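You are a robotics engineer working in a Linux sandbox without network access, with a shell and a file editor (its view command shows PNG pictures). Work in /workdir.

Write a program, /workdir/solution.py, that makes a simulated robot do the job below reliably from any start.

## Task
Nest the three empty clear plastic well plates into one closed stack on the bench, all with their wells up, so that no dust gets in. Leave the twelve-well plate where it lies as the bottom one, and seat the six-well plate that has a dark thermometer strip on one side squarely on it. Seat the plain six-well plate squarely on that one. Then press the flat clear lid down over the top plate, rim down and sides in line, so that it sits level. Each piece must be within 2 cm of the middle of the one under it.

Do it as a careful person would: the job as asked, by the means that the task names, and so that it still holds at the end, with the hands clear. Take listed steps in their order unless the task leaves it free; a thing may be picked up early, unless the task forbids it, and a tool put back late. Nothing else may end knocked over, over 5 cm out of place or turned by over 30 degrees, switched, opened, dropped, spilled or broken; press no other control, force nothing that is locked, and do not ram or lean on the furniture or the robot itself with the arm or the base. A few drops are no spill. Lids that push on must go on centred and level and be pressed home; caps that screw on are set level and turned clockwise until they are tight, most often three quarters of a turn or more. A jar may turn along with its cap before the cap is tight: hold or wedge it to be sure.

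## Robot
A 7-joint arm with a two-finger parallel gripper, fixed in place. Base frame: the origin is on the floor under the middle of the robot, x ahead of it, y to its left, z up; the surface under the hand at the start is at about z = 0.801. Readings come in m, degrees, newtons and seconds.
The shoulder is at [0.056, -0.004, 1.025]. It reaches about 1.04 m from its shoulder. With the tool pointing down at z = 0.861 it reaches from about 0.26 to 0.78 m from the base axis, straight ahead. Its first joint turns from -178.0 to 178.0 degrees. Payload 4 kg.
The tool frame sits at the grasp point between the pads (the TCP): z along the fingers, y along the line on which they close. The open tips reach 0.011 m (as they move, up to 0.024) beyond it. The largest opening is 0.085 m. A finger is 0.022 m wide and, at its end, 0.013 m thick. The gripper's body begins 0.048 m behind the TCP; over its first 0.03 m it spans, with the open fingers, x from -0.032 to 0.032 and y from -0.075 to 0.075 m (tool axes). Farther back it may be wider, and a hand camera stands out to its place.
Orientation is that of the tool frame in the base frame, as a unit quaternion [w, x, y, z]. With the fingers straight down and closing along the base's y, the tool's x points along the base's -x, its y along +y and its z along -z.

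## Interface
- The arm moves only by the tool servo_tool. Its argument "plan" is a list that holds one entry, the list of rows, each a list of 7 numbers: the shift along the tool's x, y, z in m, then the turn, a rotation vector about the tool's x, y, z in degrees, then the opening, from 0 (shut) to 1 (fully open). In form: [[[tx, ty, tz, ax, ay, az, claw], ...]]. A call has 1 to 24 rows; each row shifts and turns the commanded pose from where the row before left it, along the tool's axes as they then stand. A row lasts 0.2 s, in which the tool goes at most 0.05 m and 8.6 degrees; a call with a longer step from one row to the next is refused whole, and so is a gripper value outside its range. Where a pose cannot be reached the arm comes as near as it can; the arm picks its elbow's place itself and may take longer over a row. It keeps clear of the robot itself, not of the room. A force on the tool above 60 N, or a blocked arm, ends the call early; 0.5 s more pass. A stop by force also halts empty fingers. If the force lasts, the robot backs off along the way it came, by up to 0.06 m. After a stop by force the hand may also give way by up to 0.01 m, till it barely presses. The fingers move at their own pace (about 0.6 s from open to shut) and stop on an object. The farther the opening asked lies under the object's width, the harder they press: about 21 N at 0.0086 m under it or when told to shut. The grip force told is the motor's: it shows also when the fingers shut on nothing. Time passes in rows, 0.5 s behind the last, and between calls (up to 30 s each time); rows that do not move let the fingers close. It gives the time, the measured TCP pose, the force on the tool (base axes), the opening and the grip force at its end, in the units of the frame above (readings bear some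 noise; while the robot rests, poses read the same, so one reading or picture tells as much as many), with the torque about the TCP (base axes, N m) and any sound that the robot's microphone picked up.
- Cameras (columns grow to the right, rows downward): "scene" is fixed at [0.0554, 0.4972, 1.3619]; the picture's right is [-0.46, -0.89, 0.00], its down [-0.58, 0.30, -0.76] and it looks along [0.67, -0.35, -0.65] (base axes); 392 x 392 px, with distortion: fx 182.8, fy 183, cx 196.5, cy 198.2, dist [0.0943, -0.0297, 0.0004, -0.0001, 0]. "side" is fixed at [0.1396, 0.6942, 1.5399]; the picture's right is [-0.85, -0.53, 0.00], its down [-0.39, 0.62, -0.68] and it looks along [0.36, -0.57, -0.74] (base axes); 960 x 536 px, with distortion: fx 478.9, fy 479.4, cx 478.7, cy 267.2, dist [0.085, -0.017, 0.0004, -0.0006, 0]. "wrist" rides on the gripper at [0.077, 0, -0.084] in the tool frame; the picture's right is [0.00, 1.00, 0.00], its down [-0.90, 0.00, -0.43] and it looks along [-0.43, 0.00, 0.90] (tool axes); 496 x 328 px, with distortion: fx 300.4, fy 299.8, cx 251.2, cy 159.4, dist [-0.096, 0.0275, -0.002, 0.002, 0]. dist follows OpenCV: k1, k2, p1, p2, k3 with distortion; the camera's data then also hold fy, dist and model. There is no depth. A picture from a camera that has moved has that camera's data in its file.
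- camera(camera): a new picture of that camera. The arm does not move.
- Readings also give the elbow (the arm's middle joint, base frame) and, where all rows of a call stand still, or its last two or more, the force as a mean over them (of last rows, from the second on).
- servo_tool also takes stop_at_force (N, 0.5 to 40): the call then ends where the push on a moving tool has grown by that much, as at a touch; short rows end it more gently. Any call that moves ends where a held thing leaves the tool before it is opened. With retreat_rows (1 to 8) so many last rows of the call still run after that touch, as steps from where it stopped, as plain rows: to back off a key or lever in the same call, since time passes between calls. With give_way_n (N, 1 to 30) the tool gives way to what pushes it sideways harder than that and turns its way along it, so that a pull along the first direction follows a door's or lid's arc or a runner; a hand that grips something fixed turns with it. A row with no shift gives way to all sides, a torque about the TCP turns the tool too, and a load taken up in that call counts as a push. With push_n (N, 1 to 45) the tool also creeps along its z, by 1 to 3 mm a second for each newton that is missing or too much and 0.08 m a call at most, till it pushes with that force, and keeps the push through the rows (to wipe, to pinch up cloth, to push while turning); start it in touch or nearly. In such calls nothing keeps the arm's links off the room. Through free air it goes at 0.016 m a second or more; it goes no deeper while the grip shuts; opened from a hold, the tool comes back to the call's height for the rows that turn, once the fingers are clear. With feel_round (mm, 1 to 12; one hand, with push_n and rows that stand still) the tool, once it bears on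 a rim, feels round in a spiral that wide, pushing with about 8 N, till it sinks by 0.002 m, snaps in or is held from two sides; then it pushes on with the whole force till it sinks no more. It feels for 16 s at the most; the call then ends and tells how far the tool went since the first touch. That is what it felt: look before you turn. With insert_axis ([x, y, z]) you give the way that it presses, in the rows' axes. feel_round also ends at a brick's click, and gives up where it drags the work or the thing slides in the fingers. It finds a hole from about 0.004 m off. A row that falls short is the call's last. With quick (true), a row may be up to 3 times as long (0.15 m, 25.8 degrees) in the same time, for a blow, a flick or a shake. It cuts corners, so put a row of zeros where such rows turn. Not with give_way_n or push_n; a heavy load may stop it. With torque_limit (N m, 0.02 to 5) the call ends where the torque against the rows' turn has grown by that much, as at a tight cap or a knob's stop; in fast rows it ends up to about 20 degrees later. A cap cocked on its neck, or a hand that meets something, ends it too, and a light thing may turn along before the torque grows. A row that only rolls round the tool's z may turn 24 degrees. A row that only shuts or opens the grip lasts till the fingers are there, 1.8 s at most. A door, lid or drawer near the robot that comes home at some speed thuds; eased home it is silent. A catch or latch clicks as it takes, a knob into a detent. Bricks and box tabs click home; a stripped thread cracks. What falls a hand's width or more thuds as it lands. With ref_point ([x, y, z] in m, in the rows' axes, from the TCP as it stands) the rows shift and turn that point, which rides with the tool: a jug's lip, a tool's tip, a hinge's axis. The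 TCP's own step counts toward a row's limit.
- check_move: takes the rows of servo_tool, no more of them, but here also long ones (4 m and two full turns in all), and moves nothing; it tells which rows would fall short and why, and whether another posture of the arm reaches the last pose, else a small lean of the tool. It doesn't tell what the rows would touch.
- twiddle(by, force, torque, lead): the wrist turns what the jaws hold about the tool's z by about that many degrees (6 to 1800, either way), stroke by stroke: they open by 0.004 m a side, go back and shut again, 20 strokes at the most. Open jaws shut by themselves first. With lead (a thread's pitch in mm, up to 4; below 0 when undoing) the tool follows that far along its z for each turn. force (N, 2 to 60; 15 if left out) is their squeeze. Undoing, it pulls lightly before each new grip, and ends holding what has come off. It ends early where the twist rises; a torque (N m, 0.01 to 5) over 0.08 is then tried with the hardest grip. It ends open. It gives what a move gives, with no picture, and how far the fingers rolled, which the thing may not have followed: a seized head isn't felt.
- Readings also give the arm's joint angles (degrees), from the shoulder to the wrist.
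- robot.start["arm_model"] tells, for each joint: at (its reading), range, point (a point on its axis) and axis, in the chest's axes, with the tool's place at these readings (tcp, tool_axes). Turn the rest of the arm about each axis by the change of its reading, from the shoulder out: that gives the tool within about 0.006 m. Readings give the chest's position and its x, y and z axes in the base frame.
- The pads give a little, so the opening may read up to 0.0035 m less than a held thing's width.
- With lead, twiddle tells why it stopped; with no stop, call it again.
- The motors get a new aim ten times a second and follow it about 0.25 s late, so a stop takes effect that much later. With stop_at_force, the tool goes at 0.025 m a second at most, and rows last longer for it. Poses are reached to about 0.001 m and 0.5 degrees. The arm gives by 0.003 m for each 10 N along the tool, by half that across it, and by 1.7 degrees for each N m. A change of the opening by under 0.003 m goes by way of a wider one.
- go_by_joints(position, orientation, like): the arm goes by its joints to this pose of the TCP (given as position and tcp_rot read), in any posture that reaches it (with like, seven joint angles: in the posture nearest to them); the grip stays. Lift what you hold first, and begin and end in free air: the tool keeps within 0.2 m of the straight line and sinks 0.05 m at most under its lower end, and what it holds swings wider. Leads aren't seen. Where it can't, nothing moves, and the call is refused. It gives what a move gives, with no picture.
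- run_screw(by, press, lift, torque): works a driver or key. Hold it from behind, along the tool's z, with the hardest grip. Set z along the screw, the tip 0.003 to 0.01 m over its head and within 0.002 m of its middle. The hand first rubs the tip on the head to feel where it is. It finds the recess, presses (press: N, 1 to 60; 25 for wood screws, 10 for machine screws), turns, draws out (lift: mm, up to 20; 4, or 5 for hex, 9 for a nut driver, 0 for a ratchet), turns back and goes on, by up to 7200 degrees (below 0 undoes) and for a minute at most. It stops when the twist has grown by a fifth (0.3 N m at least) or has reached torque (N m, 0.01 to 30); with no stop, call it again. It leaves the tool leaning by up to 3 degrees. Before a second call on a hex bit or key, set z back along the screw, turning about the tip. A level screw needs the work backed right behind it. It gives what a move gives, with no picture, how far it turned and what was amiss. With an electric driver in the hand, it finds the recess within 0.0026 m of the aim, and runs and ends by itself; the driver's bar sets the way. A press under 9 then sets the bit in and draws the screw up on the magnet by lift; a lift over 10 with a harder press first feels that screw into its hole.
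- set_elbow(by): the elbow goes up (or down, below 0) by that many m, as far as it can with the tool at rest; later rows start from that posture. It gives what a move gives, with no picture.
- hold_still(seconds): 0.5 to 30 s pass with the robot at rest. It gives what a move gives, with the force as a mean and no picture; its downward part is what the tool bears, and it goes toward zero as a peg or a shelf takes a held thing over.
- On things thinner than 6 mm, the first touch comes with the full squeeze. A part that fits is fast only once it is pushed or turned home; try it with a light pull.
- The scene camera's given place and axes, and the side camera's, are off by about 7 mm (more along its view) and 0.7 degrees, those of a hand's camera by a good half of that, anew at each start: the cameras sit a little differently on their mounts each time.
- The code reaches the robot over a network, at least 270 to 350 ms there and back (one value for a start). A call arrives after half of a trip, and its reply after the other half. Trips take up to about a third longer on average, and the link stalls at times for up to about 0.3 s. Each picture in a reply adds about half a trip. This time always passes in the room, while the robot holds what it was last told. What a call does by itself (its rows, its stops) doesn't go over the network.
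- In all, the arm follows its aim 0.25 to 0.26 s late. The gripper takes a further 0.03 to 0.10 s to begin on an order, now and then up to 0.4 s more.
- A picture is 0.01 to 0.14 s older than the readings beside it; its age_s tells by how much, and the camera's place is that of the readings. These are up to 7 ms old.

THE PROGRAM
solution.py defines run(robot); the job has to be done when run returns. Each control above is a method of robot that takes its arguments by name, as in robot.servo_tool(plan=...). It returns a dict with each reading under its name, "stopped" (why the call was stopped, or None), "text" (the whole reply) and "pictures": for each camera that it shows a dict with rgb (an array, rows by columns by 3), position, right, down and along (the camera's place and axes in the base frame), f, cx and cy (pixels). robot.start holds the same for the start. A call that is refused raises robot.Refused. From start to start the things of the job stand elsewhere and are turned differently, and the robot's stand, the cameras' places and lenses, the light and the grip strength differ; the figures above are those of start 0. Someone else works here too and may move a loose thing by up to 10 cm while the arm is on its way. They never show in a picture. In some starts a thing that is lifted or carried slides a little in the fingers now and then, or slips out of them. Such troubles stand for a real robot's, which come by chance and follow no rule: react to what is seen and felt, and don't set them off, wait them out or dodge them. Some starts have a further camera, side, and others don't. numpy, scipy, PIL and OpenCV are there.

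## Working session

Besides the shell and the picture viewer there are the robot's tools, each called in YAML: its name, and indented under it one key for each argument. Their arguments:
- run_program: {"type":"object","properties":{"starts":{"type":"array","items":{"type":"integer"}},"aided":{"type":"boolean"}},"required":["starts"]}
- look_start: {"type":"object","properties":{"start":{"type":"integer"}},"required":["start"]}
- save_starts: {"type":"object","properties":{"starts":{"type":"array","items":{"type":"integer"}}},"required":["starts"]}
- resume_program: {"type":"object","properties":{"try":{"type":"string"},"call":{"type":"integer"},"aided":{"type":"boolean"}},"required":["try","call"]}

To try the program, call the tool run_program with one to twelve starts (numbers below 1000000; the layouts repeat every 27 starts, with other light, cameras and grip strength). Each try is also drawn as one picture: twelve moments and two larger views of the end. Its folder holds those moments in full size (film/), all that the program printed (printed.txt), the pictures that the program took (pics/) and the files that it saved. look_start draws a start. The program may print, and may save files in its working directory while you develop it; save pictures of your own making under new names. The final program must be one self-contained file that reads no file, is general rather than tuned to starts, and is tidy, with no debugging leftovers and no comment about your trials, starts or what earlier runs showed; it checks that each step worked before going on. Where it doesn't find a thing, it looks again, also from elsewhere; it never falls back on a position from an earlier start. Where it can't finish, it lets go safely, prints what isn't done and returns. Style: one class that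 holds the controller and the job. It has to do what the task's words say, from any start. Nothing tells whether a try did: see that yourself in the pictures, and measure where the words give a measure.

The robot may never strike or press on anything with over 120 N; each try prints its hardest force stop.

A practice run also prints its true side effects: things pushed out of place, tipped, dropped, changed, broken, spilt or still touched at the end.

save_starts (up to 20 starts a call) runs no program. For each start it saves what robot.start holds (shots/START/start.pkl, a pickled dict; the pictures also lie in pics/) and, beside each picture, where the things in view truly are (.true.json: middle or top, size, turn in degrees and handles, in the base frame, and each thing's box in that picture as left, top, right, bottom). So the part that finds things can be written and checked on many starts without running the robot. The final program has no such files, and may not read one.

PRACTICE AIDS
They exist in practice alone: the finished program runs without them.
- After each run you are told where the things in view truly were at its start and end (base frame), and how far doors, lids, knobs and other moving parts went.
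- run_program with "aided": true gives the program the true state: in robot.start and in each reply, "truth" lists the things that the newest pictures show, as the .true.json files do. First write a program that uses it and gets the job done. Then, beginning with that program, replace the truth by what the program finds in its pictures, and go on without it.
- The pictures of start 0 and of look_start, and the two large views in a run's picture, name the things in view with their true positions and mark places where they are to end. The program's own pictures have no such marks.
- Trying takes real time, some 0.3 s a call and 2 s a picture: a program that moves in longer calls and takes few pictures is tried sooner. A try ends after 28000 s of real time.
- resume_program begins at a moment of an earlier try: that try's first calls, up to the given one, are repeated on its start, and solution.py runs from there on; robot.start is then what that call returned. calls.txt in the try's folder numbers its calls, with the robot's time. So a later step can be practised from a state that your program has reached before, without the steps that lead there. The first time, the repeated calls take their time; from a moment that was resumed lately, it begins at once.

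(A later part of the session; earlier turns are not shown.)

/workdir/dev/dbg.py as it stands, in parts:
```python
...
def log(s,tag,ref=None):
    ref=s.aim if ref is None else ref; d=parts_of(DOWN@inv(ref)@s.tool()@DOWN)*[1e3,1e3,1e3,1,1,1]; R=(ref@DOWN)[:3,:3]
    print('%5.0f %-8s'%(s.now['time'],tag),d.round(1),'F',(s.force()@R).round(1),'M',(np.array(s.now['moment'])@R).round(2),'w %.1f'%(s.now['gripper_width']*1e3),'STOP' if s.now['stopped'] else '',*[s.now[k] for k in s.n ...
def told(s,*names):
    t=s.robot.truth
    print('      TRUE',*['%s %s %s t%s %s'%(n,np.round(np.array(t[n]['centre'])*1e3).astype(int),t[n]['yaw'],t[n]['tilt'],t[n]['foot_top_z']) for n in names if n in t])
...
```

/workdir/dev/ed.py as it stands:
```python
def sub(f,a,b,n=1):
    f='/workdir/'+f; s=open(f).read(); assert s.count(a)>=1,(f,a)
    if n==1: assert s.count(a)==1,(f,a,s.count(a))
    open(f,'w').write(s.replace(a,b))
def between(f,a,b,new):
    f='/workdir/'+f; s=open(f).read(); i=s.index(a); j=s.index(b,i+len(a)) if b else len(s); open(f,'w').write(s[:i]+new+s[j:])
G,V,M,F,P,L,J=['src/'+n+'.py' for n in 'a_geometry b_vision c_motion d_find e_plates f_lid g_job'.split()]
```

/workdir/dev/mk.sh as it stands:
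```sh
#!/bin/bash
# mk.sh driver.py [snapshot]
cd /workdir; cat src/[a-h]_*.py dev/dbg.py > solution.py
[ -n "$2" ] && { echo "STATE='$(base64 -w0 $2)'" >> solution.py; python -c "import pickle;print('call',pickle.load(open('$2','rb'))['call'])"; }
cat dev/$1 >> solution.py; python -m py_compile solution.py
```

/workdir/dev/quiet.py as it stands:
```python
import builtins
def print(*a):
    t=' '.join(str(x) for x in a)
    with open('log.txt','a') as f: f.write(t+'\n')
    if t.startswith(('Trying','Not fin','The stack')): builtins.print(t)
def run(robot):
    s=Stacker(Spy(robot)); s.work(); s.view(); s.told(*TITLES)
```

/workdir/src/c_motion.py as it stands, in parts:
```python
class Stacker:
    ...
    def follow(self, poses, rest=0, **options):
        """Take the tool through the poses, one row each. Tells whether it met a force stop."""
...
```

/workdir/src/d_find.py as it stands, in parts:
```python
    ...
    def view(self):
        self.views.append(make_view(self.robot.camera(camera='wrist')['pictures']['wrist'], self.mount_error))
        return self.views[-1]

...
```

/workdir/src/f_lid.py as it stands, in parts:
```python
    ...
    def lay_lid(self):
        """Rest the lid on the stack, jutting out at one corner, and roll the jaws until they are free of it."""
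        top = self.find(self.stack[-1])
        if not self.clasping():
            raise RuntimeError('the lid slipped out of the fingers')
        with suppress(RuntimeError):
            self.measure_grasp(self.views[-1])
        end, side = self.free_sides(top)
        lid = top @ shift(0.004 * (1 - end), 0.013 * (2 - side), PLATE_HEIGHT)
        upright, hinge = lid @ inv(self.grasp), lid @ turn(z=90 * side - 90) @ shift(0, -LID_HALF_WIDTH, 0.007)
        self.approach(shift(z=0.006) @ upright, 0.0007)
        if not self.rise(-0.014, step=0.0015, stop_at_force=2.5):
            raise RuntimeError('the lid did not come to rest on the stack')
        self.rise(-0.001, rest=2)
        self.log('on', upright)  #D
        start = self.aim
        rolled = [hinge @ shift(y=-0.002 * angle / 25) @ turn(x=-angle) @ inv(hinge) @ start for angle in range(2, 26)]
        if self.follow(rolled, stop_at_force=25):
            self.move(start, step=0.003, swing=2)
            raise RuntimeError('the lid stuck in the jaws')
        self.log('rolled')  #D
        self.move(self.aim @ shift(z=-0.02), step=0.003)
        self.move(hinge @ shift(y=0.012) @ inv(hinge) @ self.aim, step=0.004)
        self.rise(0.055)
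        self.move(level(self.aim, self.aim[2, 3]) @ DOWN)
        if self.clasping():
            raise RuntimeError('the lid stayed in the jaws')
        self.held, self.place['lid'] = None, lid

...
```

run_program:
  starts: [2024,2025,2026,2045,2072,2099,2030,2033,2039,2046,2047,2056]

```text
start 2024: the program ran to its end; ended at 460 s after 249 calls; force stops 0; side effects: none; picture: runs/060_start2024/film.png
truly, at the start (base frame, m): six-well plate with thermometer strip middle [0.493, 0.421, 0.81], turned 10.0 degrees; twelve-well plate middle [0.525, 0.009, 0.81], turned 60.0 degrees; six-well plate middle [0.66, 0.123, 0.81], turned -24.0 degrees; well plate lid middle [0.697, -0.083, 0.805], turned -4.0 degrees; labeller power switch middle [0.657, 0.231, 0.839], turned to 60.0 degrees (shut 0.0, open 60.0); reset button middle [0.631, 0.258, 0.834], slid to -0.0 (shut 0.0, open 0.004); feed button middle [0.604, 0.284, 0.834], slid to -0.0 (shut 0.0, open 0.004); apply button middle [0.578, 0.311, 0.834], slid to -0.0 (shut 0.0, open 0.004)
truly, at the end (base frame, m): six-well plate with thermometer strip middle [0.545, 0.013, 0.828], turned -120.0 degrees; twelve-well plate middle [0.545, 0.013, 0.81], turned 60.0 degrees; six-well plate middle [0.545, 0.013, 0.846], turned -120.0 degrees; well plate lid middle [0.545, 0.014, 0.854], turned -120.0 degrees; labeller power switch middle [0.657, 0.231, 0.839], turned to 60.0 degrees (shut 0.0, open 60.0); reset button middle [0.631, 0.258, 0.834], slid to -0.0 (shut 0.0, open 0.004); feed button middle [0.604, 0.284, 0.834], slid to -0.0 (shut 0.0, open 0.004); apply button middle [0.578, 0.311, 0.834], slid to -0.0 (shut 0.0, open 0.004)
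truly, parts that move: labeller power switch turns from 0 (shut) to 60 (open) degrees: 60 at the start, 60 to 60 on the way, 60 at the end; reset button slides from 0 (shut) to 4 (open) mm: -0 at the start, -0 to -0 on the way, -0 at the end; feed button slides from 0 (shut) to 4 (open) mm: -0 at the start, -0 to -0 on the way, -0 at the end; apply button slides from 0 (shut) to 4 (open) mm: -0 at the start, -0 to -0 on the way, -0 at the end; print head lever turns from 0 (shut) to 85 (open) degrees: -0 at the start, -0 to -0 on the way, -0 at the end; printer cover turns from 0 (shut) to 165 (open) degrees: -0 at the start, -0 to -0 on the way, -0 at the end; read button slides from 0 (shut) to 4 (open) mm: -0 at the start, -0 to -0 on the way, -0 at the end; liner rewind knob turns from 0 (shut) to 360 (open) degrees: 0 at the start, 0 to 0 on the way, 0 at the end
Trying again: the move was stopped: stopped in row 11: the held thing left the tool; the commanded pose is now the measured one.
Trying again: the lid did not come up with the fingers.
Trying again: the lid did not come up with the fingers.
Trying again: the lid stuck in the jaws.
Trying again: the lid stuck in the jaws.
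The stack is closed.

start 2025: the program ran to its end; ended at 319 s after 153 calls; force stops 0; side effects: none; picture: runs/060_start2025/film.png
truly, at the start (base frame, m): six-well plate with thermometer strip middle [0.417, 0.5, 0.81], turned 92.0 degrees; twelve-well plate middle [0.484, 0.226, 0.81], turned 149.0 degrees; six-well plate middle [0.656, 0.168, 0.81], turned 51.0 degrees; well plate lid middle [0.645, -0.124, 0.805], turned -145.0 degrees; apply button middle [0.507, 0.381, 0.834], slid to -0.0 (shut 0.0, open 0.004); feed button middle [0.534, 0.355, 0.834], slid to -0.0 (shut 0.0, open 0.004); reset button middle [0.56, 0.328, 0.834], slid to -0.0 (shut 0.0, open 0.004); print head lever middle [0.465, 0.666, 0.994], turned to -0.0 degrees (shut 0.0, open 85.0); labeller power switch middle [0.586, 0.302, 0.839], turned to 60.0 degrees (shut 0.0, open 60.0); printer cover middle [0.608, 0.556, 1.012], turned to -0.0 degrees (shut 0.0, open 165.0); ribbon take-up knob middle [0.538, 0.696, 1.053], turned to 0.0 degrees (shut 0.0, open 360.0); print head middle [0.526, 0.713, 0.961], slid to -0.0 (shut 0.0, open 0.01); ribbon supply knob middle [0.605, 0.632, 1.054], turned to 0.0 degrees (shut 0.0, open 360.0); liner rewind knob middle [0.639, 0.598, 0.916], turned to 0.0 degrees (shut 0.0, open 360.0)
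truly, at the end (base frame, m): six-well plate with thermometer strip middle [0.494, 0.226, 0.828], turned 149.0 degrees; twelve-well plate middle [0.494, 0.226, 0.81], turned 149.0 degrees; six-well plate middle [0.494, 0.226, 0.846], turned 149.0 degrees; well plate lid middle [0.494, 0.227, 0.854], turned -31.0 degrees; labeller power switch middle [0.586, 0.302, 0.839], turned to 60.0 degrees (shut 0.0, open 60.0); reset button middle [0.56, 0.328, 0.834], slid to -0.0 (shut 0.0, open 0.004); feed button middle [0.534, 0.355, 0.834], slid to -0.0 (shut 0.0, open 0.004); apply button middle [0.507, 0.381, 0.834], slid to -0.0 (shut 0.0, open 0.004); printer cover middle [0.608, 0.556, 1.012], turned to -0.0 degrees (shut 0.0, open 165.0); label reel middle [0.694, 0.564, 1.012], turned -45.0 degrees; liner rewind knob middle [0.639, 0.598, 0.916], turned to 0.0 degrees (shut 0.0, open 360.0)
truly, parts that move: apply button slides from 0 (shut) to 4 (open) mm: -0 at the start, -0 to -0 on the way, -0 at the end; feed button slides from 0 (shut) to 4 (open) mm: -0 at the start, -0 to -0 on the way, -0 at the end; reset button slides from 0 (shut) to 4 (open) mm: -0 at the start, -0 to -0 on the way, -0 at the end; print head lever turns from 0 (shut) to 85 (open) degrees: -0 at the start, -0 to -0 on the way, -0 at the end; labeller power switch turns from 0 (shut) to 60 (open) degrees: 60 at the start, 60 to 60 on the way, 60 at the end; printer cover turns from 0 (shut) to 165 (open) degrees: -0 at the start, -0 to -0 on the way, -0 at the end; ribbon take-up knob turns from 0 (shut) to 360 (open) degrees: 0 at the start, 0 to 0 on the way, 0 at the end; print head slides from 0 (shut) to 10 (open) mm: -0 at the start, -0 to -0 on the way, -0 at the end
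The stack is closed.

start 2026: the program ran to its end; ended at 256 s after 132 calls; force stops 0; side effects: none; picture: runs/060_start2026/film.png
truly, at the start (base frame, m): six-well plate with thermometer strip middle [0.431, 0.394, 0.81], turned 161.0 degrees; twelve-well plate middle [0.204, 0.239, 0.81], turned 7.0 degrees; six-well plate middle [0.609, 0.132, 0.81], turned 122.0 degrees; well plate lid middle [0.479, -0.009, 0.805], turned -88.0 degrees; labeller power switch middle [0.586, 0.231, 0.839], turned to 60.0 degrees (shut 0.0, open 60.0); reset button middle [0.56, 0.258, 0.834], slid to -0.0 (shut 0.0, open 0.004); feed button middle [0.533, 0.284, 0.834], slid to -0.0 (shut 0.0, open 0.004); apply button middle [0.507, 0.311, 0.834], slid to -0.0 (shut 0.0, open 0.004)
truly, at the end (base frame, m): six-well plate with thermometer strip middle [0.203, 0.237, 0.828], turned -173.0 degrees; twelve-well plate middle [0.203, 0.237, 0.81], turned 7.0 degrees; six-well plate middle [0.203, 0.237, 0.846], turned -173.0 degrees; well plate lid middle [0.203, 0.237, 0.854], turned 7.0 degrees; print head lever middle [0.465, 0.595, 0.994], turned to -0.0 degrees (shut 0.0, open 85.0); apply button middle [0.507, 0.311, 0.834], slid to -0.0 (shut 0.0, open 0.004); feed button middle [0.533, 0.284, 0.834], slid to -0.0 (shut 0.0, open 0.004); printer cover middle [0.608, 0.485, 1.012], turned to -0.0 degrees (shut 0.0, open 165.0); reset button middle [0.56, 0.258, 0.834], slid to -0.0 (shut 0.0, open 0.004); ribbon take-up knob middle [0.538, 0.626, 1.053], turned to 0.0 degrees (shut 0.0, open 360.0); print head middle [0.525, 0.643, 0.961], slid to -0.0 (shut 0.0, open 0.01); ribbon supply knob middle [0.605, 0.562, 1.054], turned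 to 0.0 degrees (shut 0.0, open 360.0); labeller power switch middle [0.586, 0.231, 0.839], turned to 60.0 degrees (shut 0.0, open 60.0); liner rewind knob middle [0.639, 0.528, 0.916], turned to 0.0 degrees (shut 0.0, open 360.0); pinch roller lever middle [0.491, 0.695, 0.886], turned to 0.0 degrees (shut 0.0, open 50.0); applicator pad middle [0.497, 0.723, 0.964], slid to 0.0 (shut 0.0, open 0.09)
truly, parts that move: labeller power switch turns from 0 (shut) to 60 (open) degrees: 60 at the start, 60 to 60 on the way, 60 at the end; reset button slides from 0 (shut) to 4 (open) mm: -0 at the start, -0 to -0 on the way, -0 at the end; feed button slides from 0 (shut) to 4 (open) mm: -0 at the start, -0 to -0 on the way, -0 at the end; apply button slides from 0 (shut) to 4 (open) mm: -0 at the start, -0 to -0 on the way, -0 at the end; print head lever turns from 0 (shut) to 85 (open) degrees: -0 at the start, -0 to -0 on the way, -0 at the end; printer cover turns from 0 (shut) to 165 (open) degrees: -0 at the start, -0 to -0 on the way, -0 at the end; ribbon take-up knob turns from 0 (shut) to 360 (open) degrees: 0 at the start, 0 to 0 on the way, 0 at the end; ribbon supply knob turns from 0 (shut) to 360 (open) degrees: 0 at the start, 0 to 0 on the way, 0 at the end
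The stack is closed.

start 2045: the program ran to its end; ended at 419 s after 211 calls; force stops 0; side effects: none; picture: runs/060_start2045/film.png
truly, at the start (base frame, m): six-well plate with thermometer strip middle [0.61, -0.064, 0.811], turned 3.0 degrees; twelve-well plate middle [0.364, -0.055, 0.81], turned -74.0 degrees; six-well plate middle [0.628, -0.347, 0.811], turned -83.0 degrees; well plate lid middle [0.411, -0.655, 0.805], turned -176.0 degrees; labeller power switch middle [0.628, -0.251, 0.839], turned to 60.0 degrees (shut 0.0, open 60.0); reset button middle [0.628, -0.214, 0.834], slid to -0.0 (shut 0.0, open 0.004); feed button middle [0.628, -0.177, 0.834], slid to -0.0 (shut 0.0, open 0.004)
truly, at the end (base frame, m): six-well plate with thermometer strip middle [0.369, -0.063, 0.828], turned 106.0 degrees; twelve-well plate middle [0.369, -0.063, 0.81], turned -74.0 degrees; six-well plate middle [0.369, -0.063, 0.846], turned -74.0 degrees; well plate lid middle [0.368, -0.062, 0.854], turned -74.0 degrees; apply button middle [0.628, -0.139, 0.834], slid to -0.0 (shut 0.0, open 0.004); feed button middle [0.628, -0.177, 0.834], slid to -0.0 (shut 0.0, open 0.004); reset button middle [0.628, -0.214, 0.834], slid to -0.0 (shut 0.0, open 0.004); labeller power switch middle [0.628, -0.251, 0.839], turned to 60.0 degrees (shut 0.0, open 60.0); printer cover middle [0.823, -0.087, 1.012], turned to -0.0 degrees (shut 0.0, open 165.0); ribbon supply knob middle [0.875, -0.031, 1.054], turned to 0.0 degrees (shut 0.0, open 360.0); liner rewind knob middle [0.875, -0.079, 0.916], turned to 0.0 degrees (shut 0.0, open 360.0); label reel middle [0.89, -0.142, 1.012], turned -90.0 degrees; ribbon take-up knob middle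 [0.873, 0.062, 1.053], turned to 0.0 degrees (shut 0.0, open 360.0); print head middle [0.876, 0.083, 0.961], slid to -0.0 (shut 0.0, open 0.01)
truly, parts that move: labeller power switch turns from 0 (shut) to 60 (open) degrees: 60 at the start, 60 to 60 on the way, 60 at the end; reset button slides from 0 (shut) to 4 (open) mm: -0 at the start, -0 to -0 on the way, -0 at the end; feed button slides from 0 (shut) to 4 (open) mm: -0 at the start, -0 to -0 on the way, -0 at the end; apply button slides from 0 (shut) to 4 (open) mm: -0 at the start, -0 to -0 on the way, -0 at the end; printer cover turns from 0 (shut) to 165 (open) degrees: -0 at the start, -0 to -0 on the way, -0 at the end; read button slides from 0 (shut) to 4 (open) mm: -0 at the start, -0 to -0 on the way, -0 at the end; air valve lever turns from 0 (shut) to 90 (open) degrees: 0 at the start, 0 to 0 on the way, 0 at the end; liner rewind knob turns from 0 (shut) to 360 (open) degrees: 0 at the start, 0 to 0 on the way, 0 at the end
The stack is closed.

start 2072: the program ran to its end; ended at 371 s after 169 calls; force stops 0; side effects: none; picture: runs/060_start2072/film.png
truly, at the start (base frame, m): six-well plate with thermometer strip middle [0.61, -0.064, 0.811], turned 3.0 degrees; twelve-well plate middle [0.364, -0.055, 0.81], turned -74.0 degrees; six-well plate middle [0.628, -0.347, 0.811], turned -83.0 degrees; well plate lid middle [0.411, -0.655, 0.805], turned -176.0 degrees; print head lever middle [0.8, 0.092, 0.994], turned to -0.0 degrees (shut 0.0, open 85.0); apply button middle [0.628, -0.139, 0.834], slid to -0.0 (shut 0.0, open 0.004); feed button middle [0.628, -0.177, 0.834], slid to -0.0 (shut 0.0, open 0.004); printer cover middle [0.823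, -0.087, 1.012], turned to -0.0 degrees (shut 0.0, open 165.0); ribbon take-up knob middle [0.873, 0.062, 1.053], turned to 0.0 degrees (shut 0.0, open 360.0); reset button middle [0.628, -0.214, 0.834], slid to -0.0 (shut 0.0, open 0.004); ribbon supply knob middle [0.875, -0.031, 1.054], turned to 0.0 degrees (shut 0.0, open 360.0); labeller power switch middle [0.628, -0.251, 0.839], turned to 60.0 degrees (shut 0.0, open 60.0); liner rewind knob middle [0.875, -0.079, 0.916], turned to 0.0 degrees (shut 0.0, open 360.0)
truly, at the end (base frame, m): six-well plate with thermometer strip middle [0.366, -0.056, 0.828], turned 107.0 degrees; twelve-well plate middle [0.365, -0.056, 0.81], turned -73.0 degrees; six-well plate middle [0.365, -0.056, 0.846], turned -73.0 degrees; well plate lid middle [0.365, -0.055, 0.854], turned -73.0 degrees; apply button middle [0.628, -0.139, 0.834], slid to -0.0 (shut 0.0, open 0.004); feed button middle [0.628, -0.177, 0.834], slid to -0.0 (shut 0.0, open 0.004); reset button middle [0.628, -0.214, 0.834], slid to -0.0 (shut 0.0, open 0.004); labeller power switch middle [0.628, -0.251, 0.839], turned to 60.0 degrees (shut 0.0, open 60.0); printer cover middle [0.823, -0.087, 1.012], turned to -0.0 degrees (shut 0.0, open 165.0); print head lever middle [0.8, 0.092, 0.994], turned to -0.0 degrees (shut 0.0, open 85.0); ribbon supply knob middle [0.875, -0.031, 1.054], turned to 0.0 degrees (shut 0.0, open 360.0); liner rewind knob middle [0.875, -0.079, 0.916], turned to 0.0 degrees (shut 0.0, open 360.0); ribbon take-up knob middle [0.873, 0.062, 1.053], turned to 0.0 degrees (shut 0.0, open 360.0); label reel middle [0.89, -0.142, 1.012], turned -90.0 degrees
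truly, parts that move: print head lever turns from 0 (shut) to 85 (open) degrees: -0 at the start, -0 to -0 on the way, -0 at the end; apply button slides from 0 (shut) to 4 (open) mm: -0 at the start, -0 to -0 on the way, -0 at the end; feed button slides from 0 (shut) to 4 (open) mm: -0 at the start, -0 to -0 on the way, -0 at the end; printer cover turns from 0 (shut) to 165 (open) degrees: -0 at the start, -0 to -0 on the way, -0 at the end; ribbon take-up knob turns from 0 (shut) to 360 (open) degrees: 0 at the start, 0 to 0 on the way, 0 at the end; reset button slides from 0 (shut) to 4 (open) mm: -0 at the start, -0 to -0 on the way, -0 at the end; ribbon supply knob turns from 0 (shut) to 360 (open) degrees: 0 at the start, 0 to 0 on the way, 0 at the end; labeller power switch turns from 0 (shut) to 60 (open) degrees: 60 at the start, 60 to 60 on the way, 60 at the end
The stack is closed.

start 2099: the program ran to its end; ended at 311 s after 144 calls; force stops 0; side effects: none; picture: runs/060_start2099/film.png
truly, at the start (base frame, m): six-well plate with thermometer strip middle [0.61, -0.064, 0.811], turned 3.0 degrees; twelve-well plate middle [0.364, -0.055, 0.81], turned -74.0 degrees; six-well plate middle [0.628, -0.347, 0.811], turned -83.0 degrees; well plate lid middle [0.411, -0.655, 0.805], turned -176.0 degrees; labeller power switch middle [0.628, -0.251, 0.839], turned to 60.0 degrees (shut 0.0, open 60.0)
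truly, at the end (base frame, m): six-well plate with thermometer strip middle [0.36, -0.052, 0.828], turned 106.0 degrees; twelve-well plate middle [0.36, -0.052, 0.81], turned -74.0 degrees; six-well plate middle [0.36, -0.052, 0.846], turned -74.0 degrees; well plate lid middle [0.36, -0.052, 0.854], turned -74.0 degrees; apply button middle [0.628, -0.139, 0.834], slid to -0.0 (shut 0.0, open 0.004); feed button middle [0.628, -0.177, 0.834], slid to -0.0 (shut 0.0, open 0.004); reset button middle [0.628, -0.214, 0.834], slid to -0.0 (shut 0.0, open 0.004); labeller power switch middle [0.628, -0.251, 0.839], turned to 60.0 degrees (shut 0.0, open 60.0); printer cover middle [0.823, -0.087, 1.012], turned to -0.0 degrees (shut 0.0, open 165.0); print head lever middle [0.8, 0.092, 0.994], turned to -0.0 degrees (shut 0.0, open 85.0); ribbon supply knob middle [0.875, -0.031, 1.054], turned to 0.0 degrees (shut 0.0, open 360.0); liner rewind knob middle [0.875, -0.079, 0.916], turned to 0.0 degrees (shut 0.0, open 360.0); ribbon take-up knob middle [0.873, 0.062, 1.053], turned to 0.0 degrees (shut 0.0, open 360.0); label reel middle [0.89, -0.142, 1.012], turned -90.0 degrees; print head middle [0.876, 0.083, 0.961], slid to -0.0 (shut 0.0, open 0.01)
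truly, parts that move: labeller power switch turns from 0 (shut) to 60 (open) degrees: 60 at the start, 60 to 60 on the way, 60 at the end; print head lever turns from 0 (shut) to 85 (open) degrees: -0 at the start, -0 to -0 on the way, -0 at the end; apply button slides from 0 (shut) to 4 (open) mm: -0 at the start, -0 to -0 on the way, -0 at the end; feed button slides from 0 (shut) to 4 (open) mm: -0 at the start, -0 to -0 on the way, -0 at the end; reset button slides from 0 (shut) to 4 (open) mm: -0 at the start, -0 to -0 on the way, -0 at the end; printer cover turns from 0 (shut) to 165 (open) degrees: -0 at the start, -0 to -0 on the way, -0 at the end; liner rewind knob turns from 0 (shut) to 360 (open) degrees: 0 at the start, 0 to 0 on the way, 0 at the end; print head slides from 0 (shut) to 10 (open) mm: -0 at the start, -0 to -0 on the way, -0 at the end
The stack is closed.

start 2030: the program ran to its end; ended at 291 s after 144 calls; force stops 0; side effects: none; picture: runs/060_start2030/film.png
truly, at the start (base frame, m): six-well plate with thermometer strip middle [0.373, 0.419, 0.81], turned 61.0 degrees; twelve-well plate middle [0.429, -0.003, 0.81], turned 115.0 degrees; six-well plate middle [0.632, 0.084, 0.81], turned 73.0 degrees; well plate lid middle [0.652, -0.157, 0.805], turned 111.0 degrees; print head lever middle [0.465, 0.595, 0.994], turned to -0.0 degrees (shut 0.0, open 85.0); apply button middle [0.507, 0.311, 0.834], slid to -0.0 (shut 0.0, open 0.004); feed button middle [0.533, 0.284, 0.834], slid to -0.0 (shut 0.0, open 0.004); printer cover middle [0.608, 0.485, 1.012], turned to -0.0 degrees (shut 0.0, open 165.0); reset button middle [0.56, 0.258, 0.834], slid to -0.0 (shut 0.0, open 0.004); ribbon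 take-up knob middle [0.538, 0.626, 1.053], turned to 0.0 degrees (shut 0.0, open 360.0); ribbon supply knob middle [0.605, 0.562, 1.054], turned to 0.0 degrees (shut 0.0, open 360.0); print head middle [0.525, 0.643, 0.961], slid to -0.0 (shut 0.0, open 0.01); labeller power switch middle [0.586, 0.231, 0.839], turned to 60.0 degrees (shut 0.0, open 60.0); liner rewind knob middle [0.639, 0.528, 0.916], turned to 0.0 degrees (shut 0.0, open 360.0); label reel middle [0.694, 0.494, 1.012], turned -45.0 degrees; wing screw middle [0.458, 0.697, 0.84], turned to 0.0 degrees (shut 0.0, open 180.0)
truly, at the end (base frame, m): six-well plate with thermometer strip middle [0.424, -0.007, 0.828], turned -65.0 degrees; twelve-well plate middle [0.424, -0.007, 0.81], turned 115.0 degrees; six-well plate middle [0.424, -0.007, 0.846], turned 115.0 degrees; well plate lid middle [0.423, -0.006, 0.854], turned 115.0 degrees; labeller power switch middle [0.586, 0.231, 0.839], turned to 60.0 degrees (shut 0.0, open 60.0); reset button middle [0.56, 0.258, 0.834], slid to -0.0 (shut 0.0, open 0.004); feed button middle [0.533, 0.284, 0.834], slid to -0.0 (shut 0.0, open 0.004); apply button middle [0.507, 0.311, 0.834], slid to -0.0 (shut 0.0, open 0.004)
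truly, parts that move: print head lever turns from 0 (shut) to 85 (open) degrees: -0 at the start, -0 to -0 on the way, -0 at the end; apply button slides from 0 (shut) to 4 (open) mm: -0 at the start, -0 to -0 on the way, -0 at the end; feed button slides from 0 (shut) to 4 (open) mm: -0 at the start, -0 to -0 on the way, -0 at the end; printer cover turns from 0 (shut) to 165 (open) degrees: -0 at the start, -0 to -0 on the way, -0 at the end; reset button slides from 0 (shut) to 4 (open) mm: -0 at the start, -0 to -0 on the way, -0 at the end; ribbon take-up knob turns from 0 (shut) to 360 (open) degrees: 0 at the start, 0 to 0 on the way, 0 at the end; ribbon supply knob turns from 0 (shut) to 360 (open) degrees: 0 at the start, 0 to 0 on the way, 0 at the end; print head slides from 0 (shut) to 10 (open) mm: -0 at the start, -0 to -0 on the way, -0 at the end
The stack is closed.

start 2033: the program ran to its end; ended at 355 s after 163 calls; force stops 0; side effects: none; picture: runs/060_start2033/film.png
truly, at the start (base frame, m): six-well plate with thermometer strip middle [0.518, 0.527, 0.81], turned -23.0 degrees; twelve-well plate middle [0.276, 0.36, 0.81], turned -43.0 degrees; six-well plate middle [0.704, 0.193, 0.81], turned -147.0 degrees; well plate lid middle [0.771, -0.08, 0.805], turned 26.0 degrees; labeller power switch middle [0.657, 0.302, 0.839], turned to 60.0 degrees (shut 0.0, open 60.0); reset button middle [0.631, 0.328, 0.834], slid to -0.0 (shut 0.0, open 0.004); feed button middle [0.604, 0.355, 0.834], slid to -0.0 (shut 0.0, open 0.004); apply button middle [0.578, 0.381, 0.834], slid to -0.0 (shut 0.0, open 0.004)
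truly, at the end (base frame, m): six-well plate with thermometer strip middle [0.276, 0.359, 0.828], turned -43.0 degrees; twelve-well plate middle [0.276, 0.359, 0.81], turned -43.0 degrees; six-well plate middle [0.276, 0.359, 0.846], turned -43.0 degrees; well plate lid middle [0.276, 0.358, 0.854], turned 137.0 degrees; apply button middle [0.578, 0.381, 0.834], slid to -0.0 (shut 0.0, open 0.004); feed button middle [0.604, 0.355, 0.834], slid to -0.0 (shut 0.0, open 0.004); print head lever middle [0.535, 0.666, 0.994], turned to -0.0 degrees (shut 0.0, open 85.0); reset button middle [0.631, 0.328, 0.834], slid to -0.0 (shut 0.0, open 0.004); labeller power switch middle [0.657, 0.302, 0.839], turned to 60.0 degrees (shut 0.0, open 60.0); printer cover middle [0.679, 0.556, 1.012], turned to -0.0 degrees (shut 0.0, open 165.0)
truly, parts that move: labeller power switch turns from 0 (shut) to 60 (open) degrees: 60 at the start, 60 to 60 on the way, 60 at the end; reset button slides from 0 (shut) to 4 (open) mm: -0 at the start, -0 to -0 on the way, -0 at the end; feed button slides from 0 (shut) to 4 (open) mm: -0 at the start, -0 to -0 on the way, -0 at the end; apply button slides from 0 (shut) to 4 (open) mm: -0 at the start, -0 to -0 on the way, -0 at the end; print head lever turns from 0 (shut) to 85 (open) degrees: -0 at the start, -0 to -0 on the way, -0 at the end; printer cover turns from 0 (shut) to 165 (open) degrees: -0 at the start, -0 to -0 on the way, -0 at the end; print head slides from 0 (shut) to 10 (open) mm: -0 at the start, -0 to -0 on the way, -0 at the end; read button slides from 0 (shut) to 4 (open) mm: -0 at the start, -0 to -0 on the way, -0 at the end
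The stack is closed.

start 2039: the program ran to its end; ended at 337 s after 154 calls; force stops 0; side effects: none; picture: runs/060_start2039/film.png
truly, at the start (base frame, m): six-well plate with thermometer strip middle [0.434, 0.467, 0.81], turned 114.0 degrees; twelve-well plate middle [0.319, 0.349, 0.81], turned 62.0 degrees; six-well plate middle [0.674, 0.186, 0.81], turned 90.0 degrees; well plate lid middle [0.814, -0.105, 0.805], turned -115.0 degrees; apply button middle [0.578, 0.381, 0.834], slid to -0.0 (shut 0.0, open 0.004); feed button middle [0.604, 0.355, 0.834], slid to -0.0 (shut 0.0, open 0.004); reset button middle [0.631, 0.328, 0.834], slid to -0.0 (shut 0.0, open 0.004); labeller power switch middle [0.657, 0.302, 0.839], turned to 60.0 degrees (shut 0.0, open 60.0); print head lever middle [0.535, 0.666, 0.994], turned to -0.0 degrees (shut 0.0, open 85.0); printer cover middle [0.679, 0.556, 1.012], turned to -0.0 degrees (shut 0.0, open 165.0); ribbon supply knob middle [0.676, 0.632, 1.054], turned to 0.0 degrees (shut 0.0, open 360.0); ribbon take-up knob middle [0.608, 0.697, 1.053], turned to 0.0 degrees (shut 0.0, open 360.0); print head middle [0.596, 0.714, 0.961], slid to -0.0 (shut 0.0, open 0.01); liner rewind knob middle [0.71, 0.599, 0.916], turned to 0.0 degrees (shut 0.0, open 360.0)
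truly, at the end (base frame, m): six-well plate with thermometer strip middle [0.313, 0.351, 0.828], turned -117.0 degrees; twelve-well plate middle [0.313, 0.351, 0.81], turned 63.0 degrees; six-well plate middle [0.313, 0.351, 0.846], turned -117.0 degrees; well plate lid middle [0.312, 0.35, 0.854], turned 63.0 degrees; apply button middle [0.578, 0.381, 0.834], slid to -0.0 (shut 0.0, open 0.004); feed button middle [0.604, 0.355, 0.834], slid to -0.0 (shut 0.0, open 0.004); reset button middle [0.631, 0.328, 0.834], slid to -0.0 (shut 0.0, open 0.004); print head lever middle [0.535, 0.666, 0.994], turned to -0.0 degrees (shut 0.0, open 85.0); labeller power switch middle [0.657, 0.302, 0.839], turned to 60.0 degrees (shut 0.0, open 60.0); printer cover middle [0.679, 0.556, 1.012], turned to -0.0 degrees (shut 0.0, open 165.0); ribbon take-up knob middle [0.608, 0.697, 1.053], turned to 0.0 degrees (shut 0.0, open 360.0); print head middle [0.596, 0.714, 0.961], slid to -0.0 (shut 0.0, open 0.01); ribbon supply knob middle [0.676, 0.632, 1.054], turned to 0.0 degrees (shut 0.0, open 360.0)
truly, parts that move: apply button slides from 0 (shut) to 4 (open) mm: -0 at the start, -0 to -0 on the way, -0 at the end; feed button slides from 0 (shut) to 4 (open) mm: -0 at the start, -0 to -0 on the way, -0 at the end; reset button slides from 0 (shut) to 4 (open) mm: -0 at the start, -0 to -0 on the way, -0 at the end; labeller power switch turns from 0 (shut) to 60 (open) degrees: 60 at the start, 60 to 60 on the way, 60 at the end; print head lever turns from 0 (shut) to 85 (open) degrees: -0 at the start, -0 to -0 on the way, -0 at the end; printer cover turns from 0 (shut) to 165 (open) degrees: -0 at the start, -0 to -0 on the way, -0 at the end; ribbon supply knob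 turns from 0 (shut) to 360 (open) degrees: 0 at the start, 0 to 0 on the way, 0 at the end; ribbon take-up knob turns from 0 (shut) to 360 (open) degrees: 0 at the start, 0 to 0 on the way, 0 at the end
The stack is closed.

start 2046: the program ran to its end; ended at 346 s after 166 calls; force stops 0; side effects: none; picture: runs/060_start2046/film.png
truly, at the start (base frame, m): six-well plate with thermometer strip middle [0.49, 0.481, 0.81], turned -104.0 degrees; twelve-well plate middle [0.417, 0.143, 0.81], turned 52.0 degrees; six-well plate middle [0.757, 0.155, 0.81], turned -36.0 degrees; well plate lid middle [0.762, -0.118, 0.805], turned 143.0 degrees; apply button middle [0.613, 0.346, 0.834], slid to -0.0 (shut 0.0, open 0.004); feed button middle [0.639, 0.32, 0.834], slid to -0.0 (shut 0.0, open 0.004); reset button middle [0.666, 0.293, 0.834], slid to -0.0 (shut 0.0, open 0.004); print head lever middle [0.571, 0.631, 0.994], turned to -0.0 degrees (shut 0.0, open 85.0); labeller power switch middle [0.692, 0.267, 0.839], turned to 60.0 degrees (shut 0.0, open 60.0); printer cover middle [0.714, 0.521, 1.012], turned to -0.0 degrees (shut 0.0, open 165.0)
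truly, at the end (base frame, m): six-well plate with thermometer strip middle [0.414, 0.139, 0.828], turned -127.0 degrees; twelve-well plate middle [0.414, 0.139, 0.81], turned 53.0 degrees; six-well plate middle [0.414, 0.139, 0.846], turned -127.0 degrees; well plate lid middle [0.413, 0.139, 0.854], turned 53.0 degrees; feed button middle [0.639, 0.32, 0.834], slid to -0.0 (shut 0.0, open 0.004); apply button middle [0.613, 0.346, 0.834], slid to -0.0 (shut 0.0, open 0.004); reset button middle [0.666, 0.293, 0.834], slid to -0.0 (shut 0.0, open 0.004); labeller power switch middle [0.692, 0.267, 0.839], turned to 60.0 degrees (shut 0.0, open 60.0); printer cover middle [0.714, 0.521, 1.012], turned to -0.0 degrees (shut 0.0, open 165.0)
truly, parts that move: apply button slides from 0 (shut) to 4 (open) mm: -0 at the start, -0 to -0 on the way, -0 at the end; feed button slides from 0 (shut) to 4 (open) mm: -0 at the start, -0 to -0 on the way, -0 at the end; reset button slides from 0 (shut) to 4 (open) mm: -0 at the start, -0 to -0 on the way, -0 at the end; print head lever turns from 0 (shut) to 85 (open) degrees: -0 at the start, -0 to -0 on the way, -0 at the end; labeller power switch turns from 0 (shut) to 60 (open) degrees: 60 at the start, 60 to 60 on the way, 60 at the end; printer cover turns from 0 (shut) to 165 (open) degrees: -0 at the start, -0 to -0 on the way, -0 at the end; read button slides from 0 (shut) to 4 (open) mm: -0 at the start, -0 to -0 on the way, -0 at the end; liner rewind knob turns from 0 (shut) to 360 (open) degrees: 0 at the start, 0 to 0 on the way, 0 at the end
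The stack is closed.

start 2047: the program ran to its end; ended at 281 s after 139 calls; force stops 0; side effects: none; picture: runs/060_start2047/film.png
truly, at the start (base frame, m): six-well plate with thermometer strip middle [0.423, 0.364, 0.81], turned -81.0 degrees; twelve-well plate middle [0.59, 0.086, 0.81], turned -169.0 degrees; six-well plate middle [0.711, 0.176, 0.81], turned -40.0 degrees; well plate lid middle [0.745, -0.114, 0.805], turned 49.0 degrees; apply button middle [0.542, 0.346, 0.834], slid to -0.0 (shut 0.0, open 0.004); print head lever middle [0.5, 0.631, 0.994], turned to -0.0 degrees (shut 0.0, open 85.0); feed button middle [0.569, 0.319, 0.834], slid to -0.0 (shut 0.0, open 0.004); reset button middle [0.595, 0.293, 0.834], slid to -0.0 (shut 0.0, open 0.004); printer cover middle [0.644, 0.52, 1.012], turned to -0.0 degrees (shut 0.0, open 165.0)
truly, at the end (base frame, m): six-well plate with thermometer strip middle [0.595, 0.087, 0.828], turned -169.0 degrees; twelve-well plate middle [0.595, 0.086, 0.81], turned -169.0 degrees; six-well plate middle [0.595, 0.086, 0.846], turned -169.0 degrees; well plate lid middle [0.595, 0.086, 0.854], turned -170.0 degrees; labeller power switch middle [0.622, 0.267, 0.839], turned to 60.0 degrees (shut 0.0, open 60.0); reset button middle [0.595, 0.293, 0.834], slid to -0.0 (shut 0.0, open 0.004); feed button middle [0.569, 0.319, 0.834], slid to -0.0 (shut 0.0, open 0.004); apply button middle [0.542, 0.346, 0.834], slid to -0.0 (shut 0.0, open 0.004)
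truly, parts that move: apply button slides from 0 (shut) to 4 (open) mm: -0 at the start, -0 to -0 on the way, -0 at the end; print head lever turns from 0 (shut) to 85 (open) degrees: -0 at the start, -0 to -0 on the way, -0 at the end; feed button slides from 0 (shut) to 4 (open) mm: -0 at the start, -0 to -0 on the way, -0 at the end; reset button slides from 0 (shut) to 4 (open) mm: -0 at the start, -0 to -0 on the way, -0 at the end; printer cover turns from 0 (shut) to 165 (open) degrees: -0 at the start, -0 to -0 on the way, -0 at the end; labeller power switch turns from 0 (shut) to 60 (open) degrees: 60 at the start, 60 to 60 on the way, 60 at the end; read button slides from 0 (shut) to 4 (open) mm: -0 at the start, -0 to -0 on the way, -0 at the end; liner rewind knob turns from 0 (shut) to 360 (open) degrees: 0 at the start, 0 to 0 on the way, 0 at the end
The stack is closed.

start 2056: the program ran to its end; ended at 304 s after 152 calls; force stops 0; side effects: none; picture: runs/060_start2056/film.png
truly, at the start (base frame, m): six-well plate with thermometer strip middle [0.464, 0.432, 0.81], turned 118.0 degrees; twelve-well plate middle [0.484, 0.058, 0.81], turned 131.0 degrees; six-well plate middle [0.671, 0.089, 0.81], turned -127.0 degrees; well plate lid middle [0.677, -0.161, 0.805], turned 5.0 degrees; labeller power switch middle [0.621, 0.196, 0.839], turned to 60.0 degrees (shut 0.0, open 60.0); reset button middle [0.595, 0.222, 0.834], slid to -0.0 (shut 0.0, open 0.004); feed button middle [0.569, 0.249, 0.834], slid to -0.0 (shut 0.0, open 0.004)
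truly, at the end (base frame, m): six-well plate with thermometer strip middle [0.477, 0.059, 0.828], turned 131.0 degrees; twelve-well plate middle [0.477, 0.059, 0.81], turned 131.0 degrees; six-well plate middle [0.477, 0.059, 0.846], turned -49.0 degrees; well plate lid middle [0.477, 0.059, 0.854], turned 131.0 degrees; labeller power switch middle [0.621, 0.196, 0.839], turned to 60.0 degrees (shut 0.0, open 60.0); reset button middle [0.595, 0.222, 0.834], slid to -0.0 (shut 0.0, open 0.004); feed button middle [0.569, 0.249, 0.834], slid to -0.0 (shut 0.0, open 0.004); apply button middle [0.542, 0.275, 0.834], slid to -0.0 (shut 0.0, open 0.004); printer cover middle [0.644, 0.45, 1.012], turned to -0.0 degrees (shut 0.0, open 165.0)
truly, parts that move: labeller power switch turns from 0 (shut) to 60 (open) degrees: 60 at the start, 60 to 60 on the way, 60 at the end; reset button slides from 0 (shut) to 4 (open) mm: -0 at the start, -0 to -0 on the way, -0 at the end; feed button slides from 0 (shut) to 4 (open) mm: -0 at the start, -0 to -0 on the way, -0 at the end; apply button slides from 0 (shut) to 4 (open) mm: -0 at the start, -0 to -0 on the way, -0 at the end; print head lever turns from 0 (shut) to 85 (open) degrees: -0 at the start, -0 to -0 on the way, -0 at the end; printer cover turns from 0 (shut) to 165 (open) degrees: -0 at the start, -0 to -0 on the way, -0 at the end; ribbon take-up knob turns from 0 (shut) to 360 (open) degrees: 0 at the start, 0 to 0 on the way, 0 at the end; print head slides from 0 (shut) to 10 (open) mm: -0 at the start, -0 to -0 on the way, -0 at the end
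Trying again: the move was stopped: stopped in row 8: the held thing left the tool; the commanded pose is now the measured one.
The stack is closed.
```

```bash
cd /workdir; cp solution.py solution_36of36.py; cp -r src src_bak7; grep -l "lid stuck" runs/*/log.txt runs/*/printed.txt 2>/dev/null; for d in runs/*; do n=${d##*start}; [ $((n % 27)) -eq 26 ] && echo $d; done; echo; grep -h -A1 " on  " runs/05[0-7]*/log.txt | grep -E "rolled|stuck" | cut -c1-120 | awk '{print}' | head -50
```

```text
runs/057_start134/log.txt
runs/038_start19/printed.txt
runs/057_start134/printed.txt
runs/060_start2024/printed.txt
runs/038_start26
runs/039_start26
runs/040_start26
runs/057_start134
runs/060_start2024

  250 rolled   [ 0.1 -0.8  2.3  0.7  0.1  0.2] F [-0.4  2.7  6.8] M [ 0.3   0.01 -0.05] w 84.9 
  307 rolled   [-0.3  0.3 -0.5  0.2  0.1  0.1] F [-0.6 -0.4  0. ] M [-0.01 -0.02  0.01] w 84.9 
  240 rolled   [-0.  -1.1 -1.3  0.1  0.3  0.2] F [0.3 0.5 0. ] M [ 0.02  0.02 -0.01] w 85.2 
  291 rolled   [ 0.4  0.8  1.9  0.3  0.1 -0. ] F [0.8 2.2 8.3] M [ 0.3   0.02 -0.04] w 85.2 
  247 rolled   [ 1.1 -0.   2.9 -0.2 -0.1 -0.1] F [-1.3  1.4  4.5] M [0.26 0.03 0.04] w 85.1 
  236 rolled   [ 0.1 -1.1 -0.2 -0.  -0.1 -0.1] F [-0.  -0.6  0.2] M [ 0.01  0.06 -0.  ] w 85.4 
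  230 rolled   [ 0.7 -0.3  2.2 -0.1  0.1  0.3] F [-0.1 -1.6  4.2] M [-0.2   0.03 -0.01] w 85.2 
  265 rolled   [ 0.2  1.4  1.6  0.5 -0.2  0.1] F [0.2 1.3 2.9] M [ 0.23 -0.05 -0.01] w 85.4 
  459 rolled   [-1.1 -0.4  1.2 -0.  -0.   0.2] F [-0.7 -0.  -0.1] M [ 0.03 -0.    0.03] w 85.3 
  327 rolled   [-0.5 -0.5  0.5 -0.2 -0.2  0.3] F [-0.9  0.5 -0.2] M [ 0.   -0.05  0.  ] w 85.3 
  252 rolled   [0.1 0.1 2.  0.3 0.3 0.1] F [-0.7  3.2  6. ] M [ 0.28  0.02 -0.03] w 85.1 
  221 rolled   [-0.2  0.8 -0.3  0.1  0.1  0.2] F [-0.1  0.3 -0.6] M [ 0.02 -0.02 -0.  ] w 85.2 
  268 rolled   [-0.7 -0.   1.5 -0.2  0.3  0.3] F [-0.5 -1.3  3.5] M [-0.16 -0.02  0.02] w 85.3 
  282 rolled   [-0.1  1.2  0.8  0.3  0.   0.4] F [ 0.1 -0.3 -0.3] M [-0.04  0.01 -0.04] w 85.3 
  237 rolled   [-0.  -0.5  1.8 -0.4 -0.1  0.1] F [-0.1 -3.3  6.4] M [-0.28 -0.01 -0.  ] w 85.0 
  294 rolled   [-0.1 -0.   0.1 -0.3 -0.3 -0.1] F [0.2 0.5 0.2] M [0.   0.04 0.02] w 85.1 
  278 rolled   [ 0.4  0.2 -1.5  0.3 -0.3 -0.3] F [ 0.1 -0.1 -0.1] M [ 0.02 -0.02 -0.02] w 85.4 
  326 rolled   [-1.6  1.6  0.4  0.   0.1  0.1] F [ 0.8  0.5 -0.5] M [-0.07  0.04  0.02] w 85.2 
  268 rolled   [ 0.3  0.2  2.8  0.  -0.5 -0.1] F [0.3 1.4 5.3] M [ 0.24 -0.03 -0.02] w 85.0 
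  231 rolled   [ 0.4  0.7 -1.3  0.1 -0.3 -0.1] F [ 0.2  0.9 -0.5] M [0.   0.02 0.01] w 85.1 
  290 rolled   [-0.7 -0.5  0.2 -0.1 -0.2  0.2] F [-0.2 -0.7  1.6] M [ 0.04 -0.01  0.01] w 85.2 
Trying again: the lid stuck in the jaws.
Trying again: the lid stuck in the jaws.
  285 rolled   [ 1.2 -0.1 -1.3 -0.3 -0.1  0.1] F [-0.5  0.4  0.2] M [-0.01  0.01  0.01] w 85.2 
```

View /workdir/runs/060_start2024/film.png

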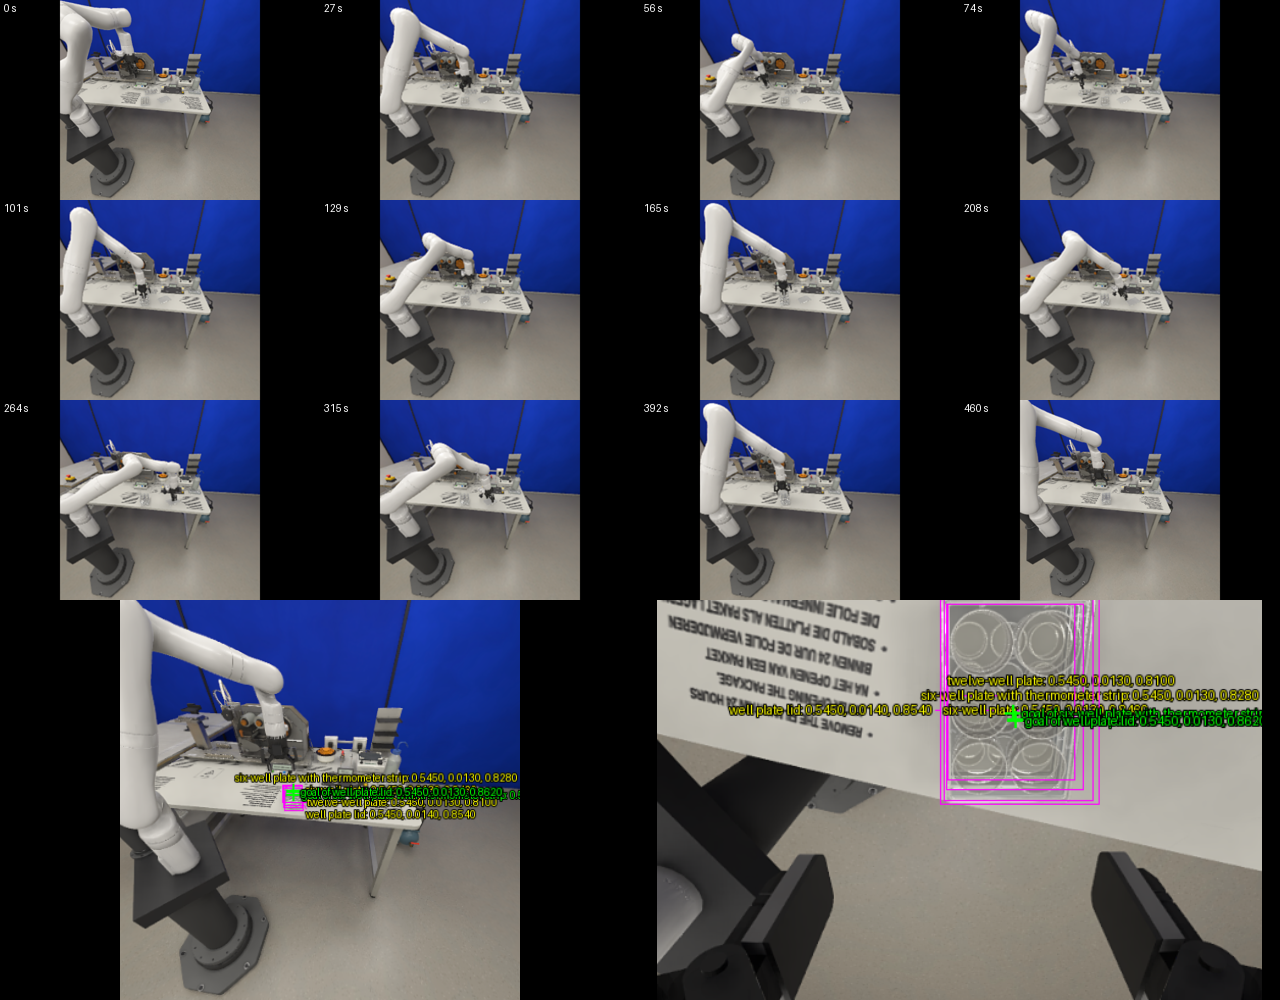

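```bash
cd /workdir; cat > /tmp/e2.py <<'E'
exec(open('dev/ed.py').read())
sub(L,"""        if self.follow(rolled, stop_at_force=25):
""","""        print('   joints', self.now['joint angles'], 'side', side)  #D
        if self.follow(rolled, stop_at_force=25):
            self.log('stuck', start); print(self.now['stopped'], self.now['joint angles']); self.view(); self.told('lid', 'plain')  #D
""")
E
python /tmp/e2.py; dev/mk.sh quiet.py; grep -B3 -A3 " on  " runs/0{38,39,40}_start26/log.txt runs/0{38,39,40}_start26/printed.txt 2>/dev/null | cut -c1-200 | head -40
```

```text
runs/038_start26/printed.txt-   tips 2.1 1.7 F 17.2 w 86.0
runs/038_start26/printed.txt-   inspect plain 0.50 [529.4  11.9 836.   60. ] t0
runs/038_start26/printed.txt-   grasp 0.76 [  4.43   0.49 -14.42  -0.74   0.73  -0.  ]
runs/038_start26/printed.txt:  314 on       [ 1.7 -0.1  0.2 -0.  -0.1  0.2] F [-0.1 -0.3 -0. ] M [ 0.06 -0.01 -0.  ] w 86.0 
runs/038_start26/printed.txt-  320 rolled   [-1.6 -0.3  0.8 -0.   0.3 -0.1] F [-0.4  0.8  0.1] M [-0.06 -0.01  0.02] w 84.8 
runs/038_start26/printed.txt-      TRUE lid [515  14 860] -118.0 t7 [0.847, 0.874] plain [530  12 846] -120.0 t0 [0.836, 0.857]
runs/038_start26/printed.txt-   inspect plain 0.52 [530.8  11.5 836.   60. ] t0
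--
runs/040_start26/printed.txt-   tips 2.6 2.5 F 10.5 w 86.0
runs/040_start26/printed.txt-   inspect plain 0.52 [526.5  13.2 836.   59.9] t0
runs/040_start26/printed.txt-   grasp 0.70 [  1.06   0.44 -15.97  -1.14   0.24   0.06]
runs/040_start26/printed.txt:  332 on       [-0.9 -0.2 -0.2 -0.2 -0.   0.1] F [ 0.2 -0.2  2.1] M [-0.02  0.07  0.02] w 86.0 
runs/040_start26/printed.txt-  338 rolled   [-0.   1.2  2.   0.4  0.3 -0.3] F [0.8 2.  4. ] M [ 0.29 -0.03 -0.02] w 85.5 
runs/040_start26/printed.txt-      TRUE lid [514  18 861] -119.0 t7 [0.847, 0.874] plain [527  14 846] -120.0 t0 [0.836, 0.857]
runs/040_start26/printed.txt-   inspect plain 0.52 [528.   13.2 836.   59.9] t0
```

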